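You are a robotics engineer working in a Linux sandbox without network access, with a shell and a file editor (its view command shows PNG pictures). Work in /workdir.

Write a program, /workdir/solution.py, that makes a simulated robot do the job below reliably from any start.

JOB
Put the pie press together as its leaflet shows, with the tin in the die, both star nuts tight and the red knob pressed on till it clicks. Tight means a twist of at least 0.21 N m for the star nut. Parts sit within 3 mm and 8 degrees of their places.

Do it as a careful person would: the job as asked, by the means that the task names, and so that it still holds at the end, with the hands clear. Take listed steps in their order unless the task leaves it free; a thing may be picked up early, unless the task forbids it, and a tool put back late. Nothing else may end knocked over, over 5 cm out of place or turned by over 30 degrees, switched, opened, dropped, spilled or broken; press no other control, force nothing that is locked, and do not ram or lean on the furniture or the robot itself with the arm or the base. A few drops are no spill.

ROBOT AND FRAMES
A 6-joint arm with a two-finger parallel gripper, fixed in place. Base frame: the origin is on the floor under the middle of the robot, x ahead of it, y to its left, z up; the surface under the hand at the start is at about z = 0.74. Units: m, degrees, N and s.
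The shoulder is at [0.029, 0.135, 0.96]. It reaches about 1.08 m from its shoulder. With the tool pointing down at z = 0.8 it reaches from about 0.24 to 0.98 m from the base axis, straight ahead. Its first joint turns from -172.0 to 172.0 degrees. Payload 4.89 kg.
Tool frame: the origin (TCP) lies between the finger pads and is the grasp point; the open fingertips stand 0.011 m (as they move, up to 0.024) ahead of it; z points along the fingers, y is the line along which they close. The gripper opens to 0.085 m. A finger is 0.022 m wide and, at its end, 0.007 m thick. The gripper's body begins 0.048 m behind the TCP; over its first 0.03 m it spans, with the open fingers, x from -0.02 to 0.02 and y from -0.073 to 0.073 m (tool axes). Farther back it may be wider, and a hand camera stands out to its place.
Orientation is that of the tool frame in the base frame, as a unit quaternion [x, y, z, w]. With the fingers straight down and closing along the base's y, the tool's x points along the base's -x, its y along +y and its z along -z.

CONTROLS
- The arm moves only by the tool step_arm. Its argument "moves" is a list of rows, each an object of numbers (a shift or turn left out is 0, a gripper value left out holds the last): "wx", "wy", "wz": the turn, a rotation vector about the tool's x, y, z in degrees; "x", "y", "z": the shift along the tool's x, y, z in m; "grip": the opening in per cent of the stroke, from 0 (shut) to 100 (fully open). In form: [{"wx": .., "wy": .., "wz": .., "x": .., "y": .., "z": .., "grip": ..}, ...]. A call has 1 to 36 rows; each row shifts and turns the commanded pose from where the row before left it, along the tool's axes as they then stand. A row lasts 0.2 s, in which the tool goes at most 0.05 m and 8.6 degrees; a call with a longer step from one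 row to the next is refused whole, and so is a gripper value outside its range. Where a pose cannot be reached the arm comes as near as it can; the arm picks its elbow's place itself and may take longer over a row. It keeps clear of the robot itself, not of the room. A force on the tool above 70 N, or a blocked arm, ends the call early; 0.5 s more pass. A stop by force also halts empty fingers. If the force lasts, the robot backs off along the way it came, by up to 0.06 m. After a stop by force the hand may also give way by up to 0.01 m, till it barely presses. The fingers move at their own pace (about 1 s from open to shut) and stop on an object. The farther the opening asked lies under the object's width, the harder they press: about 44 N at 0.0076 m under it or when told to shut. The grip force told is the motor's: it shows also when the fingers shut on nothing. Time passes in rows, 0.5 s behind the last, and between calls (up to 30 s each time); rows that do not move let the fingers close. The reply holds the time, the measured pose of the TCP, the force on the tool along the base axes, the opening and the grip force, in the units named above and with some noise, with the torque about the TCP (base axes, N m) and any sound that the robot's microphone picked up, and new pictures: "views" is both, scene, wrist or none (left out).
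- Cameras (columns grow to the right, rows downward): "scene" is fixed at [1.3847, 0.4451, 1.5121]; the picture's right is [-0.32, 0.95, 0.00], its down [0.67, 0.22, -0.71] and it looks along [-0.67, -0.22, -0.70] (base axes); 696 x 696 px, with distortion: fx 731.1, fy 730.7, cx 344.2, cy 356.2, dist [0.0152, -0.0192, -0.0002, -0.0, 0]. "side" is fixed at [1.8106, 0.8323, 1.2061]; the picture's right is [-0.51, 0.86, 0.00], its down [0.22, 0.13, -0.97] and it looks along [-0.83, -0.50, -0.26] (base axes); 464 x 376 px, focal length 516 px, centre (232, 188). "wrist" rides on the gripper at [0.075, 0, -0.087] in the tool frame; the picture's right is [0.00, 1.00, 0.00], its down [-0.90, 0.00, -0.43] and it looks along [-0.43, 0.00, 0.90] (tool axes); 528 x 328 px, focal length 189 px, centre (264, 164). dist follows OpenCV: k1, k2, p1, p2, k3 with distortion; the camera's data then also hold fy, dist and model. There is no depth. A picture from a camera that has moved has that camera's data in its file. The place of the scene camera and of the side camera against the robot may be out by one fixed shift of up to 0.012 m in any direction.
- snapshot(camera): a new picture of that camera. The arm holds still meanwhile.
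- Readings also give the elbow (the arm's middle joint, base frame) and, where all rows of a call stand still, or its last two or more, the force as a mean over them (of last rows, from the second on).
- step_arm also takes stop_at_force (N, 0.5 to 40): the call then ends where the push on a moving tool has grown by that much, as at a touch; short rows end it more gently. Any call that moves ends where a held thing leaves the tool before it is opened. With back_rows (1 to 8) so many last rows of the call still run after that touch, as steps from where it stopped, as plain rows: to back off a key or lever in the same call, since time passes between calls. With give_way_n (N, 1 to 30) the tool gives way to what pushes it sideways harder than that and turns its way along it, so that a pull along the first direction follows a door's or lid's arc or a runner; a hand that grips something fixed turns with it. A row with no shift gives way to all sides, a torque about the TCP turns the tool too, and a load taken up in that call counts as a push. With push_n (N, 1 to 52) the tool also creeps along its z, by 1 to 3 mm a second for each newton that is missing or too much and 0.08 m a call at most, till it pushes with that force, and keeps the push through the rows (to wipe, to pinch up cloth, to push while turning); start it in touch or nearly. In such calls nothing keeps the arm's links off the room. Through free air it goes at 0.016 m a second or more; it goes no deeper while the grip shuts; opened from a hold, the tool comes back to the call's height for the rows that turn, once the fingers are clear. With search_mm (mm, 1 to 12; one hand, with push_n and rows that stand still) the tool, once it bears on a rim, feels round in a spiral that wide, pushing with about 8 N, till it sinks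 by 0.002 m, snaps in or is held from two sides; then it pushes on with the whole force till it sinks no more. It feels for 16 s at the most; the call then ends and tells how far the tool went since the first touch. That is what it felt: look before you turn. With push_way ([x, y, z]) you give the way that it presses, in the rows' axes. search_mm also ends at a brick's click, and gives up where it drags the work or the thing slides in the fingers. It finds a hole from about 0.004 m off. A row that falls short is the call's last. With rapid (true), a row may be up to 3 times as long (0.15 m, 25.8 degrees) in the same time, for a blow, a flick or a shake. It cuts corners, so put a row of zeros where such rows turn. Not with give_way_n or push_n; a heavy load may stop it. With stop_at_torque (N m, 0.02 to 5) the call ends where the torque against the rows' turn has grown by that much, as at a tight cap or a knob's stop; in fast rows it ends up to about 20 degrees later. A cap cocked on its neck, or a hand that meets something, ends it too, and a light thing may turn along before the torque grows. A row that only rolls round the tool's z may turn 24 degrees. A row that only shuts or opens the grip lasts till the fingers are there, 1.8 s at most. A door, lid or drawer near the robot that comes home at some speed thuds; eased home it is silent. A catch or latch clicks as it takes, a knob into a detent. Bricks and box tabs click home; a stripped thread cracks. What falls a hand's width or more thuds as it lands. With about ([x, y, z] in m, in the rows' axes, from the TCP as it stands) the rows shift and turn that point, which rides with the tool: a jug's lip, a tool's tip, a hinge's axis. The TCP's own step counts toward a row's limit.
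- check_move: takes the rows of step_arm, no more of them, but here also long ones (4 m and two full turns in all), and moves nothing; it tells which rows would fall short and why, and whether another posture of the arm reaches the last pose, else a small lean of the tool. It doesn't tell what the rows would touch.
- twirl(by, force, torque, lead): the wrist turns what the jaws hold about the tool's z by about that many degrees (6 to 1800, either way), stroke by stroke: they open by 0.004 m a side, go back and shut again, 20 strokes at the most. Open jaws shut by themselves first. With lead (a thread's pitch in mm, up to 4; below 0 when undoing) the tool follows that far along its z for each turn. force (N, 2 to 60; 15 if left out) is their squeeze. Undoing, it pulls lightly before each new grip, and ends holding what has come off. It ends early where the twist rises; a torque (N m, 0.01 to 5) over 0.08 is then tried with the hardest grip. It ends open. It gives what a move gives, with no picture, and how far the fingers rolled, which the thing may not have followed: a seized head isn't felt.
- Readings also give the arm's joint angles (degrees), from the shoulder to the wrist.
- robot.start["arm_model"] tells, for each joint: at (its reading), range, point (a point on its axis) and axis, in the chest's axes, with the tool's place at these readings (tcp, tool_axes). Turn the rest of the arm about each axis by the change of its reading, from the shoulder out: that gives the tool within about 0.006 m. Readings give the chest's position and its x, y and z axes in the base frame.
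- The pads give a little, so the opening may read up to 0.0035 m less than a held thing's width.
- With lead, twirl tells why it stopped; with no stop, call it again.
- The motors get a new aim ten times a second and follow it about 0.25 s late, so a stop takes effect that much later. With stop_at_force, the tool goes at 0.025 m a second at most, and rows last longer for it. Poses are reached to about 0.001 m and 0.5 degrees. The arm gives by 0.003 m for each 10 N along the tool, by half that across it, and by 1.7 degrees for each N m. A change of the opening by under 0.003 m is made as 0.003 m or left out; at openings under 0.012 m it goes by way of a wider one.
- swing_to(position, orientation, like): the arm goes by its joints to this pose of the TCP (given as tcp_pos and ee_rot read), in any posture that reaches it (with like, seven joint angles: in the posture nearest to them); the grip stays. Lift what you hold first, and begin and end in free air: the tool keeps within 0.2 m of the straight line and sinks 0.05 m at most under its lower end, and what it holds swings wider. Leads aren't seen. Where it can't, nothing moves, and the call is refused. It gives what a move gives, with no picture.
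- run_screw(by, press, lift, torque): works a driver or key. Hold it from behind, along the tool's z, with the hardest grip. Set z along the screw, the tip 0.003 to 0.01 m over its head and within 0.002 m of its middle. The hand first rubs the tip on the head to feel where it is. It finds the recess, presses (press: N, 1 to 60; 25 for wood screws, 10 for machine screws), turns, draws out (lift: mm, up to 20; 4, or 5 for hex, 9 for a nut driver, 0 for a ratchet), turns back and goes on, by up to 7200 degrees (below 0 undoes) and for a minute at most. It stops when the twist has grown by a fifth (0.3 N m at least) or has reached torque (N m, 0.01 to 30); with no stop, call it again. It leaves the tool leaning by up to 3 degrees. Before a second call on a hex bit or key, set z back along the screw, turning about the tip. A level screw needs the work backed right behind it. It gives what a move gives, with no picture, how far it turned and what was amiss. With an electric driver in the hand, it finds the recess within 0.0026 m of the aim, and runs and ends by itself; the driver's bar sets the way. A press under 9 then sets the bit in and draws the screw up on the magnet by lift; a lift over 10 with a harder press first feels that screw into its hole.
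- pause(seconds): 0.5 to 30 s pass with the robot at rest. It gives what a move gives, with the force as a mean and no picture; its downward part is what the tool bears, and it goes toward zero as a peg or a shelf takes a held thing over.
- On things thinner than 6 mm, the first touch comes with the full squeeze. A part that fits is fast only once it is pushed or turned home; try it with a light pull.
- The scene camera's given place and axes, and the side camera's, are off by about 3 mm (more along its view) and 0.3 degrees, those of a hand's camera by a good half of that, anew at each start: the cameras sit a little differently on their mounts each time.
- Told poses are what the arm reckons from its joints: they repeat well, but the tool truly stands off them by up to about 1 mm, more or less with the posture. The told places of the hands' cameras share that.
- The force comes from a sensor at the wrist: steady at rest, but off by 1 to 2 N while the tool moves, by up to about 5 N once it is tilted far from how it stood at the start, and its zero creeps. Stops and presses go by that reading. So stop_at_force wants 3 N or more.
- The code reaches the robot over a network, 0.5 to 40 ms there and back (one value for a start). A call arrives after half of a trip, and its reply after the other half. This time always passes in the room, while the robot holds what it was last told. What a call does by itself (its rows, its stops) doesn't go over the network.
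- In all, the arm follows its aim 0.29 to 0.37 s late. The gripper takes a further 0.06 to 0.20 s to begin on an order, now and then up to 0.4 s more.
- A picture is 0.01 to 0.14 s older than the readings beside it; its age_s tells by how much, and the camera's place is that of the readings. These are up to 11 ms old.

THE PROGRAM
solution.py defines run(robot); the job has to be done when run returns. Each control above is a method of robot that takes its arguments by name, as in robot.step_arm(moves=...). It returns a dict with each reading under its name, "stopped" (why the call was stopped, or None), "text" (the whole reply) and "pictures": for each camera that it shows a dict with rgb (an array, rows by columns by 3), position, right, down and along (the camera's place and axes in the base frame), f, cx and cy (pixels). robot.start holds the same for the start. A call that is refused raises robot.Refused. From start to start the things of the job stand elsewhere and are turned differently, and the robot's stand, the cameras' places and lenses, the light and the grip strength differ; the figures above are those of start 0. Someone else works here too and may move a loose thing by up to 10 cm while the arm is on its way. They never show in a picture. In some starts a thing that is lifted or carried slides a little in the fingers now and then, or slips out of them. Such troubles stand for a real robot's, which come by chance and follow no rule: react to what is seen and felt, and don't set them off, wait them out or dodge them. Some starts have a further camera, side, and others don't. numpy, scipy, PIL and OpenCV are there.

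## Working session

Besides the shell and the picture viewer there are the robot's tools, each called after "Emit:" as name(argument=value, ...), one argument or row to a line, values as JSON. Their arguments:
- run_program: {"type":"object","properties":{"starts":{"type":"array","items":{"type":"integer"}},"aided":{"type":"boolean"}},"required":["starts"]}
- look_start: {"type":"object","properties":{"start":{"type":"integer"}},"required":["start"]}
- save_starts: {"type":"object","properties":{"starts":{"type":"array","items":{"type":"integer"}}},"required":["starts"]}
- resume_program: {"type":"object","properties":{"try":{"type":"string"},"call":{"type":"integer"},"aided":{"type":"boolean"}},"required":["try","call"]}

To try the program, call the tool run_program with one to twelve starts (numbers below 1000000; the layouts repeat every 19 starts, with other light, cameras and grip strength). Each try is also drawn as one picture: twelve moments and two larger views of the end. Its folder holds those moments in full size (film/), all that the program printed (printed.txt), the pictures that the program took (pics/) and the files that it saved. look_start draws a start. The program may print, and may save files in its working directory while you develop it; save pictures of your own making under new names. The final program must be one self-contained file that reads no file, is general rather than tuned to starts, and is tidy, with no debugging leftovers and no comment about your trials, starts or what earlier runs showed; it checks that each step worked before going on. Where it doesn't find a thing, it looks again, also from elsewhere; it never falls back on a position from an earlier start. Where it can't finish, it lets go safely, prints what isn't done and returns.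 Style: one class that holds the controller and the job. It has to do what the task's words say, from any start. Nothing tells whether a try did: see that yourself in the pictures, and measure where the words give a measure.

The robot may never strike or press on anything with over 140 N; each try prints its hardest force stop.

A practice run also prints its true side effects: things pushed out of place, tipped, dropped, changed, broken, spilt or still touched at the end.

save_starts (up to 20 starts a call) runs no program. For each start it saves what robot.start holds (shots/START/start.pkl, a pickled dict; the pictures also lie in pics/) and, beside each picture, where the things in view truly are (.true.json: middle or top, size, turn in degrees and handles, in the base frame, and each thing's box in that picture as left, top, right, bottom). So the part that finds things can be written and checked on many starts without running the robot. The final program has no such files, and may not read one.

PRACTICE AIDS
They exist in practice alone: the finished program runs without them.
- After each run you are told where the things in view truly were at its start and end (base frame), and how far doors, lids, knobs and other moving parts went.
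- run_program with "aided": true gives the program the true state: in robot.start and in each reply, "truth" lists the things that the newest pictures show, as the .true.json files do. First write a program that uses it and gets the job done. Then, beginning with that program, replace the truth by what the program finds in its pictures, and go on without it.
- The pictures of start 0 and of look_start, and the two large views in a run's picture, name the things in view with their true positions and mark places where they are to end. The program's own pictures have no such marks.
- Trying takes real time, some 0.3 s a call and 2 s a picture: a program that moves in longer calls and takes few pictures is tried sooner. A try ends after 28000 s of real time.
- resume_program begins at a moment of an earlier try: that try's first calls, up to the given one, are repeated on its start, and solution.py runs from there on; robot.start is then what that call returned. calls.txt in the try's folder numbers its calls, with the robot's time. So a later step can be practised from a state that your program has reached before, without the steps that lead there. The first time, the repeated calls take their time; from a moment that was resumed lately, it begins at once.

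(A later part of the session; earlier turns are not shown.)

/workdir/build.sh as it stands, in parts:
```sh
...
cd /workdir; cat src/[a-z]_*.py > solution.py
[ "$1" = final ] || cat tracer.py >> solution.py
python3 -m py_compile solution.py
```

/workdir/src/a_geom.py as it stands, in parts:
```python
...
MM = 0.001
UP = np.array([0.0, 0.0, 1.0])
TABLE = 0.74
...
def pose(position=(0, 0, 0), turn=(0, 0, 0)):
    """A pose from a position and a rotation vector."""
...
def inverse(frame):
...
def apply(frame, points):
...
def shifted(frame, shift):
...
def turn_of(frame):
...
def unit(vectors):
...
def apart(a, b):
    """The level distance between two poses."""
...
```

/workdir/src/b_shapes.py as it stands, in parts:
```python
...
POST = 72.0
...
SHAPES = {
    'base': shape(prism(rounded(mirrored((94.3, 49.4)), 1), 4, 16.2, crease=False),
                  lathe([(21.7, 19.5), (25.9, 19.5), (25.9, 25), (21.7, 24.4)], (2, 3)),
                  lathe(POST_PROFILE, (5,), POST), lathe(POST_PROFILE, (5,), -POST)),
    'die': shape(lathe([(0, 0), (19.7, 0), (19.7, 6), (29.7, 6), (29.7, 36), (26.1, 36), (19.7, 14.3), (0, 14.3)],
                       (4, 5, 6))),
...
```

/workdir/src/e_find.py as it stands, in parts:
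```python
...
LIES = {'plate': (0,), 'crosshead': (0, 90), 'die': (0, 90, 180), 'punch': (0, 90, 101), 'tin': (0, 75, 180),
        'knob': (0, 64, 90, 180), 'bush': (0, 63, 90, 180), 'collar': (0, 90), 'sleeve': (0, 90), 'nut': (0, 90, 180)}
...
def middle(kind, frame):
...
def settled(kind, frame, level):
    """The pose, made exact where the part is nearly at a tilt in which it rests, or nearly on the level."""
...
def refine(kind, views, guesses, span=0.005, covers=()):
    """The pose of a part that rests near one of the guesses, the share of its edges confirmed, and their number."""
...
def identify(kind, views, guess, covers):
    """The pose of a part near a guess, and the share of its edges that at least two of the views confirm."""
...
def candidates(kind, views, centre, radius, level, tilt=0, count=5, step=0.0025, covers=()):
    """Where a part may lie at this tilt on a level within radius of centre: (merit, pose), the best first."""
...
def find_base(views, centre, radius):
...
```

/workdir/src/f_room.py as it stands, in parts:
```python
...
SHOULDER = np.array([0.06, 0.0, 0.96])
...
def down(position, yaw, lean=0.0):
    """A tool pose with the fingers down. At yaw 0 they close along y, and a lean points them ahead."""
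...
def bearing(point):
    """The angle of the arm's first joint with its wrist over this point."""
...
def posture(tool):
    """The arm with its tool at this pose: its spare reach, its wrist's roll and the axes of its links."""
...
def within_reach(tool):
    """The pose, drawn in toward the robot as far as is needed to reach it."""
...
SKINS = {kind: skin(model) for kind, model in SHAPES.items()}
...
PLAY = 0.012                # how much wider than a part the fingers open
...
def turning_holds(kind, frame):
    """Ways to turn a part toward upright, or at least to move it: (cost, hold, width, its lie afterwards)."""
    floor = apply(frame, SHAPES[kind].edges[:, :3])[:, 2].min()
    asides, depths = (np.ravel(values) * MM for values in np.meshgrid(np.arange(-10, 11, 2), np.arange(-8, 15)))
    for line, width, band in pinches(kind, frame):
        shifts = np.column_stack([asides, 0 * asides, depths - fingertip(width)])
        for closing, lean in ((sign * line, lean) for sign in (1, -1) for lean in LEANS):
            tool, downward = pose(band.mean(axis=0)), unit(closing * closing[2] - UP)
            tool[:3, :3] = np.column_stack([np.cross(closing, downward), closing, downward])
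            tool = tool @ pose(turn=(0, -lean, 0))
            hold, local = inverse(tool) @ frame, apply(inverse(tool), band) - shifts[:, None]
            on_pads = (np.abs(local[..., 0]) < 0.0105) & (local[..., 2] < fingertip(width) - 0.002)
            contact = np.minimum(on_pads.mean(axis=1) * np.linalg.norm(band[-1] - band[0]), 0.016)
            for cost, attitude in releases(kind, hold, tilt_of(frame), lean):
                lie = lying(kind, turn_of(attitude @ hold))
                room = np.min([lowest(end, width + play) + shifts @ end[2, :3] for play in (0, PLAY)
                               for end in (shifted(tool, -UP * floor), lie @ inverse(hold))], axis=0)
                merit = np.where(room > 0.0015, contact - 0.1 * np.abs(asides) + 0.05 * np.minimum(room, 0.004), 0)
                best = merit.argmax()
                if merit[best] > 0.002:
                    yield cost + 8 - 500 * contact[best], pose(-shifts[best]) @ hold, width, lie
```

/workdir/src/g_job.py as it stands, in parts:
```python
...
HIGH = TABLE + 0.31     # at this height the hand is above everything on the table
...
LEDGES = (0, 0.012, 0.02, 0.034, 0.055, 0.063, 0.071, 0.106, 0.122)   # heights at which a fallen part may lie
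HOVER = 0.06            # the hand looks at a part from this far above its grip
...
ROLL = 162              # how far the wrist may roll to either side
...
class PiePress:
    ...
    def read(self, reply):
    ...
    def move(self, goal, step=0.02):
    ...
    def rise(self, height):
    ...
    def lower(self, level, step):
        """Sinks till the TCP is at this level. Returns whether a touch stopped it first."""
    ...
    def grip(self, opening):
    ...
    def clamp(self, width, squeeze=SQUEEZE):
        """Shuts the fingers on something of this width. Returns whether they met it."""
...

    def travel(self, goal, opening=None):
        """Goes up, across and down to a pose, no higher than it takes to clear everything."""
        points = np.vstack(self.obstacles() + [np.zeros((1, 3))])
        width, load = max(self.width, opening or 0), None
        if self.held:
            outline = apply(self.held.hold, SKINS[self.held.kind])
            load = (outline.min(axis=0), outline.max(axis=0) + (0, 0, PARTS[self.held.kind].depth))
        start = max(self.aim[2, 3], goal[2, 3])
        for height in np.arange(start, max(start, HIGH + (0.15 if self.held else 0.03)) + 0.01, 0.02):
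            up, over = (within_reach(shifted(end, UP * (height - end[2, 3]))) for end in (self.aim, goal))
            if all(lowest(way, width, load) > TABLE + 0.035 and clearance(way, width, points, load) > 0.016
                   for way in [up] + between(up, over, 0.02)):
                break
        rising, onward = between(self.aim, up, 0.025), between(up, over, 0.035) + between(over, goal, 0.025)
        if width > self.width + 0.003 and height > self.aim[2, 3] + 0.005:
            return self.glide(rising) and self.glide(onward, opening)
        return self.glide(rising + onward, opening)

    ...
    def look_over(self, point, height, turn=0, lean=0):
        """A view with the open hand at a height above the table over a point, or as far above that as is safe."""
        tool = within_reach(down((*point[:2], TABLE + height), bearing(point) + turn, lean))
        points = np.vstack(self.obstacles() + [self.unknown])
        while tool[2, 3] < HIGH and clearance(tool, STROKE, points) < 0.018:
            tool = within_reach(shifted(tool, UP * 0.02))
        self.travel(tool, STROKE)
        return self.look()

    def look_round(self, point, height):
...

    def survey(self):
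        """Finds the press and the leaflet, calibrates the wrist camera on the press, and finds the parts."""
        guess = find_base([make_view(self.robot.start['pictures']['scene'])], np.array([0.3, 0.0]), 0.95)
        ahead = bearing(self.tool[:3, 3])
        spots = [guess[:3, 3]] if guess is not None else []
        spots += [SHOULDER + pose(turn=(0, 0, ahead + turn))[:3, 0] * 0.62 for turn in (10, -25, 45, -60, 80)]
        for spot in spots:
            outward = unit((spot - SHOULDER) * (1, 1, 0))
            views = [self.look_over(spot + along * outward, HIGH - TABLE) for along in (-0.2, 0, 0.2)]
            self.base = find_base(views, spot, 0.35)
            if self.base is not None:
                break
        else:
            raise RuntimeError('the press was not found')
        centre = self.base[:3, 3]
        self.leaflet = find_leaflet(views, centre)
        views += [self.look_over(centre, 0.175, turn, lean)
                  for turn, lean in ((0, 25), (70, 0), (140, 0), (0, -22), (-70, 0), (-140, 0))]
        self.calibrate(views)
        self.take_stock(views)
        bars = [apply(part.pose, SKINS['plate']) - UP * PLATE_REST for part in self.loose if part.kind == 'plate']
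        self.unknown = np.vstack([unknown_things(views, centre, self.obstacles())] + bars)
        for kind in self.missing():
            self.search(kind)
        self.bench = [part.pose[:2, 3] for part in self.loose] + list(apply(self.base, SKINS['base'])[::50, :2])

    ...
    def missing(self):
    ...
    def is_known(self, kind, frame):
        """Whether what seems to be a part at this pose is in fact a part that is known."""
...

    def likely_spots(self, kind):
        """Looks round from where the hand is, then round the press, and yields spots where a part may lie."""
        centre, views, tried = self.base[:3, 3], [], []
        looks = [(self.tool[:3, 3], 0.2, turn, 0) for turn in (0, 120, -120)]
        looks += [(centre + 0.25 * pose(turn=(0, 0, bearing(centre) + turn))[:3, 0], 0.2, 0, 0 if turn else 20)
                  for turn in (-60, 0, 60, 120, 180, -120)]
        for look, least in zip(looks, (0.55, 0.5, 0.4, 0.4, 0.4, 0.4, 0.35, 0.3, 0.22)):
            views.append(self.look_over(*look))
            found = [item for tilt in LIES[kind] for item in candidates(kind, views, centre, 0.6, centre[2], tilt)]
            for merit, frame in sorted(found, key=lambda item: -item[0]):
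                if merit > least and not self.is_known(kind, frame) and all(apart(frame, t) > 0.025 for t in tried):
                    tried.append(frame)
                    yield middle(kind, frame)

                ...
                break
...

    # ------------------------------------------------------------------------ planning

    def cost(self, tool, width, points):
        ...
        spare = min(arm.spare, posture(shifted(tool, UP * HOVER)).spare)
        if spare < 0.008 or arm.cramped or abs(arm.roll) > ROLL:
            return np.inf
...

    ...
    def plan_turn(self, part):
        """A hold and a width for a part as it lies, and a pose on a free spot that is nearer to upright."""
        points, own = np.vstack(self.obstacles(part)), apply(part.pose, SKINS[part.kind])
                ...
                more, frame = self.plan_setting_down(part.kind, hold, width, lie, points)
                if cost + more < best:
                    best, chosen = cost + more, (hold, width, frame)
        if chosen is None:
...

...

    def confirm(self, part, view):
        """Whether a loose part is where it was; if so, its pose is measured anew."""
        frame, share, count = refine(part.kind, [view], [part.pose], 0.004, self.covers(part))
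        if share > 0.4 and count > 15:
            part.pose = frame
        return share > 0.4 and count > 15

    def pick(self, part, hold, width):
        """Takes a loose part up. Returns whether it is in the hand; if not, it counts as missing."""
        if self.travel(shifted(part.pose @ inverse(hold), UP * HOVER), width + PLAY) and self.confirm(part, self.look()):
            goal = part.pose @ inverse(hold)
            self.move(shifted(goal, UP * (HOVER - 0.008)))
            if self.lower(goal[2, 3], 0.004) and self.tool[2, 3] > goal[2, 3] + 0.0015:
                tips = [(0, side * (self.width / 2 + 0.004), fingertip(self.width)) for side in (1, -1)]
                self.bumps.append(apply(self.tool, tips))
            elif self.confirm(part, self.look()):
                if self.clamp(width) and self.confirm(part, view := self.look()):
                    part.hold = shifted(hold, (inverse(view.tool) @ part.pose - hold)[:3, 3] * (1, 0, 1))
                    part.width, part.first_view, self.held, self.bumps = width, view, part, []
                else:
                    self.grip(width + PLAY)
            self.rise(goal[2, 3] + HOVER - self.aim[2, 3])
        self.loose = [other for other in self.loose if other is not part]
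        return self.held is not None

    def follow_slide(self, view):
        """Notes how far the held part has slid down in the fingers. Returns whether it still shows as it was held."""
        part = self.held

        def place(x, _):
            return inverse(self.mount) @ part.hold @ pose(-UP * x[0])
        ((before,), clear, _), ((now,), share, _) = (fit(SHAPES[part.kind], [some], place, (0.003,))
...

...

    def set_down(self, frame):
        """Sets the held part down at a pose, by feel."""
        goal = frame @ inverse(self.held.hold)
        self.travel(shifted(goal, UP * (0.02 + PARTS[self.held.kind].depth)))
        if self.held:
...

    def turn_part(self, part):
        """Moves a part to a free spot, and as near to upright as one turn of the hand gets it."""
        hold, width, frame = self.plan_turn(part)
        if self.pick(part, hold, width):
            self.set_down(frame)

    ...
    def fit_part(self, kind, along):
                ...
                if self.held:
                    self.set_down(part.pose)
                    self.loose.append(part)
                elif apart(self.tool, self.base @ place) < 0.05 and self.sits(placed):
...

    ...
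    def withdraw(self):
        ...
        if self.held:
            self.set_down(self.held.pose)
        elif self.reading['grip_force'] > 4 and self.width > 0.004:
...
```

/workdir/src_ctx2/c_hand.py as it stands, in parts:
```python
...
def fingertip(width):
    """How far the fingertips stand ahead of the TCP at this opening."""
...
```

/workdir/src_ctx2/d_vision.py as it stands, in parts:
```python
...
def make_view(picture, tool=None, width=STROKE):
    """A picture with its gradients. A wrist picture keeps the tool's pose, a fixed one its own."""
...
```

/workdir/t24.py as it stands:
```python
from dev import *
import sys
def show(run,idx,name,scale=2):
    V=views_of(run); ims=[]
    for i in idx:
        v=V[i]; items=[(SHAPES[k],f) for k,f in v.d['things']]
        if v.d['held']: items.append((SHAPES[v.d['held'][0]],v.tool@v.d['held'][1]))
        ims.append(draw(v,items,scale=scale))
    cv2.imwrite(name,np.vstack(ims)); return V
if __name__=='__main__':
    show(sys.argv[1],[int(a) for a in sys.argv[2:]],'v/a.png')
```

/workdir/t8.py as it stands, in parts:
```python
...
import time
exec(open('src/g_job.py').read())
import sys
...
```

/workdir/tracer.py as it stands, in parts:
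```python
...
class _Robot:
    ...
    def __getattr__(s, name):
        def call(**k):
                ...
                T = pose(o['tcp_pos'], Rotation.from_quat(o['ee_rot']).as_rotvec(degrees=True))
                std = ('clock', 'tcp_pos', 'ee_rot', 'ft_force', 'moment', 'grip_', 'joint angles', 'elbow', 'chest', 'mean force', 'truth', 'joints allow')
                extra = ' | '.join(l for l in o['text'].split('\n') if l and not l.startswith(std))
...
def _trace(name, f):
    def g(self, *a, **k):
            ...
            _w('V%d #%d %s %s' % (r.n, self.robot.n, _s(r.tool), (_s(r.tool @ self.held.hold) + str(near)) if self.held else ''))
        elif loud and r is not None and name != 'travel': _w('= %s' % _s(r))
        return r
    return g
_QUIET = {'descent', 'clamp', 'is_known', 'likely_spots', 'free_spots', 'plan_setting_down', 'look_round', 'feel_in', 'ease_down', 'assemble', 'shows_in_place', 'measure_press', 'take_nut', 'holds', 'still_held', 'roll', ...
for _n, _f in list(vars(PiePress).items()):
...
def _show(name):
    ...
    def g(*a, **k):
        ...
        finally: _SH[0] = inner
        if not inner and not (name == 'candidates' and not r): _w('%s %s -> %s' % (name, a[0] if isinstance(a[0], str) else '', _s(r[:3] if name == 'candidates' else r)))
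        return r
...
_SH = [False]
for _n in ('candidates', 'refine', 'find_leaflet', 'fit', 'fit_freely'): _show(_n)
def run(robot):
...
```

```bash
cd /workdir && sed -i 's/fingertip(width) - 0.002)/fingertip(width) - 0.0015)/' src/f_room.py && python3 - <<'EOF'
s=open('src/g_job.py').read()
def rep(a,b):
    global s
    assert s.count(a)==1,(s.count(a),a)
    s=s.replace(a,b)
rep('''    def travel(self, goal, opening=None):''','''    def overstep(self, tool):
        """How far the arm would reach into the space behind the leaflet, which stands with its back to the wall."""
        if self.leaflet is None:
            return 0.0
        return max(apply(inverse(self.leaflet), np.vstack(posture(tool).links[:3]))[:, 1].max() - 0.125, 0.0)

    def travel(self, goal, opening=None):''')
rep('''        tool = within_reach(down((*point[:2], TABLE + height), bearing(point) + turn, lean))
''','''        tool = within_reach(down((*point[:2], TABLE + height), bearing(point) + turn, lean))
        while self.overstep(tool):
            tool = within_reach(shifted(tool, -0.01 * self.leaflet[:3, 1]))
''')
a=s.index('    def survey(self):'); b=s.index("        centre = self.base[:3, 3]\n        self.leaflet")
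s=s[:a]+'''    def find_press(self):
        """Finds the press in the scene, or else from round the hand. Returns views from high above it."""
        here, rough = self.tool[:3, 3], [make_view(self.robot.start['pictures']['scene'])]
        for _ in range(3):
            guess = find_base(rough, here, 0.6)
            if guess is not None:
                spot, outward = guess[:3, 3], unit((guess[:3, 3] - SHOULDER) * (1, 1, 0))
                views = [self.look_over(spot + along * outward, HIGH - TABLE) for along in (-0.2, 0, 0.2)]
                self.base = find_base(views, spot, 0.35)
                if self.base is not None:
                    return views
            rough = [self.look_over(here, HIGH - TABLE, turn) for turn in (0, 120, -120)]
        raise RuntimeError('the press was not found')

    def survey(self):
        """Finds the press and the leaflet, calibrates the wrist camera on the press, and finds the parts."""
        views = self.find_press()
'''+s[b:]
a=s.index('    def likely_spots(self'); b=s.index("    # ------------------------------------------------------------------------ planning")
s=s[:a]+'''    def is_open(self, spot):
        """Whether the hand can get to a spot on the table."""
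        tool = down(spot + UP * HOVER, bearing(spot), 30)
        return posture(tool).spare > 0 and not posture(tool).cramped and not self.overstep(tool)

    def likely_spots(self, kind):
        """Looks round the hand, then round the press, and yields where a part may lie: a spot and a radius."""
        centre, views, tried = self.base[:3, 3], [], []
        looks = [(self.tool[:3, 3], 0.2, turn, 0) for turn in (0, 120, -120)]
        looks += [(centre + 0.25 * pose(turn=(0, 0, bearing(centre) + turn))[:3, 0], 0.2, 0, 0 if turn else 20)
                  for turn in (-60, 0, 60, 120, 180, -120)]
        for look, least in zip(looks, (0.55, 0.5, 0.4, 0.4, 0.4, 0.4, 0.35, 0.3, 0.22)):
            views.append(self.look_over(*look))
            found = [item for tilt in LIES[kind] for item in candidates(kind, views, centre, 0.6, centre[2], tilt)]
            for merit, frame in sorted(found, key=lambda item: -item[0]):
                if (merit > least and self.is_open(frame[:3, 3]) and not self.is_known(kind, frame)
                        and all(apart(frame, other) > 0.025 for other in tried)):
                    tried.append(frame)
                    yield middle(kind, frame), 0.04
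            if len(views) == 3:
                yield centre, 0.12
        for along in (-POST, 0, POST):
            yield apply(self.base, (along * MM, 0, 0)), 0.06

    def examine(self, kind, spot, radius):
        """Looks closely at a spot from three sides, and yields how well a part shows at poses there, level by level."""
        size = np.ptp(SHAPES[kind].edges[:, :3], axis=0).max()
        views, covers = self.look_round(spot, max(0.055 + 0.8 * size, 1.5 * radius)), self.covers()
        for level in self.base[2, 3] + np.array(LEDGES):
            found = [identify(kind, views, guess, covers) for tilt in LIES[kind]
                     for merit, guess in candidates(kind, views, spot, radius, level, tilt, 2, covers=covers)
                     if merit > 0.1]
            yield [(share, frame) for share, frame in found if not self.is_known(kind, frame)
                   and apply(frame, SKINS[kind])[:, 2].min() > self.base[2, 3] - 0.0025]

    def search(self, kind):
        """Finds a part that is not where it was, on the table or on the press. Returns it, or None."""
        share, frame = 0.42, None
        for found in (found for spot in self.likely_spots(kind) for found in self.examine(kind, *spot)):
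            share, frame = max([(share, frame)] + found, key=lambda item: item[0])
            if share > 0.54:
                break
        if frame is None:
            return None
        self.loose.append(Record(kind=kind, pose=settled(kind, frame, self.base[2, 3]), doubted=False))
        return self.loose[-1]

'''+s[b:]
rep("if spare < 0.008 or arm.cramped or abs(arm.roll) > ROLL:","if spare < 0.008 or arm.cramped or abs(arm.roll) > ROLL or self.overstep(tool):")
rep('''        """A hold and a width for a part as it lies, and a pose on a free spot that is nearer to upright."""''',
    '''        """A hold and a width for a part as it lies, and the hand's pose that sets it down nearer to upright."""''')
rep('''                if cost + more < best:
                    best, chosen = cost + more, (hold, width, frame)''','''                if cost + more < best:
                    best, chosen = cost + more, (hold, width, frame @ inverse(hold))''')
a=s.index('    def confirm(self'); b=s.index("    def follow_slide")
s=s[:a]+'''    def confirm(self, part, view):
        """Whether a part that is about to be taken is where it was; if so, its pose is measured anew."""
        frame, share, count = refine(part.kind, [view], [part.pose], 0.004, self.covers(part))
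        if share < 0.4 or count < 15:
            return False
        if part.kind == 'nut':  # the hand need not follow the turn of its lobes
            part.hold = part.hold @ pose(turn=turn_of(inverse(part.pose) @ frame) * UP)
        part.pose = frame
        return True

    def pick(self, part, hold, width):
        """Takes a loose part up. Returns whether it is in the hand; if not, it counts as missing."""
        part.hold, part.width = hold, width
        arrived = self.travel(shifted(part.pose @ inverse(hold), UP * HOVER), width + PLAY)
        if arrived and self.confirm(part, self.look()):
            goal = part.pose @ inverse(part.hold)
            self.move(shifted(goal, UP * (HOVER - 0.008)))
            if self.lower(goal[2, 3], 0.004) and self.tool[2, 3] > goal[2, 3] + 0.0015:
                tips = [(0, side * (self.width / 2 + 0.004), fingertip(self.width)) for side in (1, -1)]
                self.bumps.append(apply(self.tool, tips))
            elif self.confirm(part, self.look()):
                if self.clamp(width) and self.confirm(part, view := self.look()):
                    part.hold = shifted(part.hold, (inverse(view.tool) @ part.pose - part.hold)[:3, 3] * (1, 0, 1))
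                    part.first_view, self.held, self.bumps = view, part, []
                else:
                    self.grip(width + PLAY)
            self.rise(goal[2, 3] + HOVER - self.aim[2, 3])
        self.loose = [other for other in self.loose if other is not part]
        return self.held is not None

'''+s[b:]
rep('''    def set_down(self, frame):
        """Sets the held part down at a pose, by feel."""
        goal = frame @ inverse(self.held.hold)
''','''    def set_down(self, goal):
        """Sets the held part down by feel, with the hand near this pose."""
''')
rep('''        hold, width, frame = self.plan_turn(part)
        if self.pick(part, hold, width):
            self.set_down(frame)''','''        hold, width, goal = self.plan_turn(part)
        if self.pick(part, hold, width):
            self.set_down(goal)''')
rep("                    self.set_down(part.pose)\n","                    self.set_down(part.pose @ inverse(part.hold))\n")
rep("self.set_down(self.held.pose)","self.set_down(self.held.pose @ inverse(self.held.hold))")
open('src/g_job.py','w').write(s)
t=open('tracer.py').read()
t=t.replace("_QUIET = {'descent',","_QUIET = {'overstep', 'is_open', 'descent',").replace("'refine', 'find_leaflet', 'fit', 'fit_freely')","'refine', 'find_leaflet', 'fit', 'identify')")
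t=t.replace("elif loud and r is not None and name != 'travel'","elif loud and r is not None and name not in ('travel', 'examine', 'find_press')")
t=t.replace("if not inner and not (name == 'candidates' and not r):","if not inner and not (name == 'candidates' and (not r or r[0][0] < .3)) and not (name == 'identify' and r[0] < .35):")
t=t.replace("'truth', 'joints allow')","'truth', 'joints allow', 'stops so far', 'hardest press')")
open('tracer.py','w').write(t)
EOF
./build.sh
```

```text
(no output)
```

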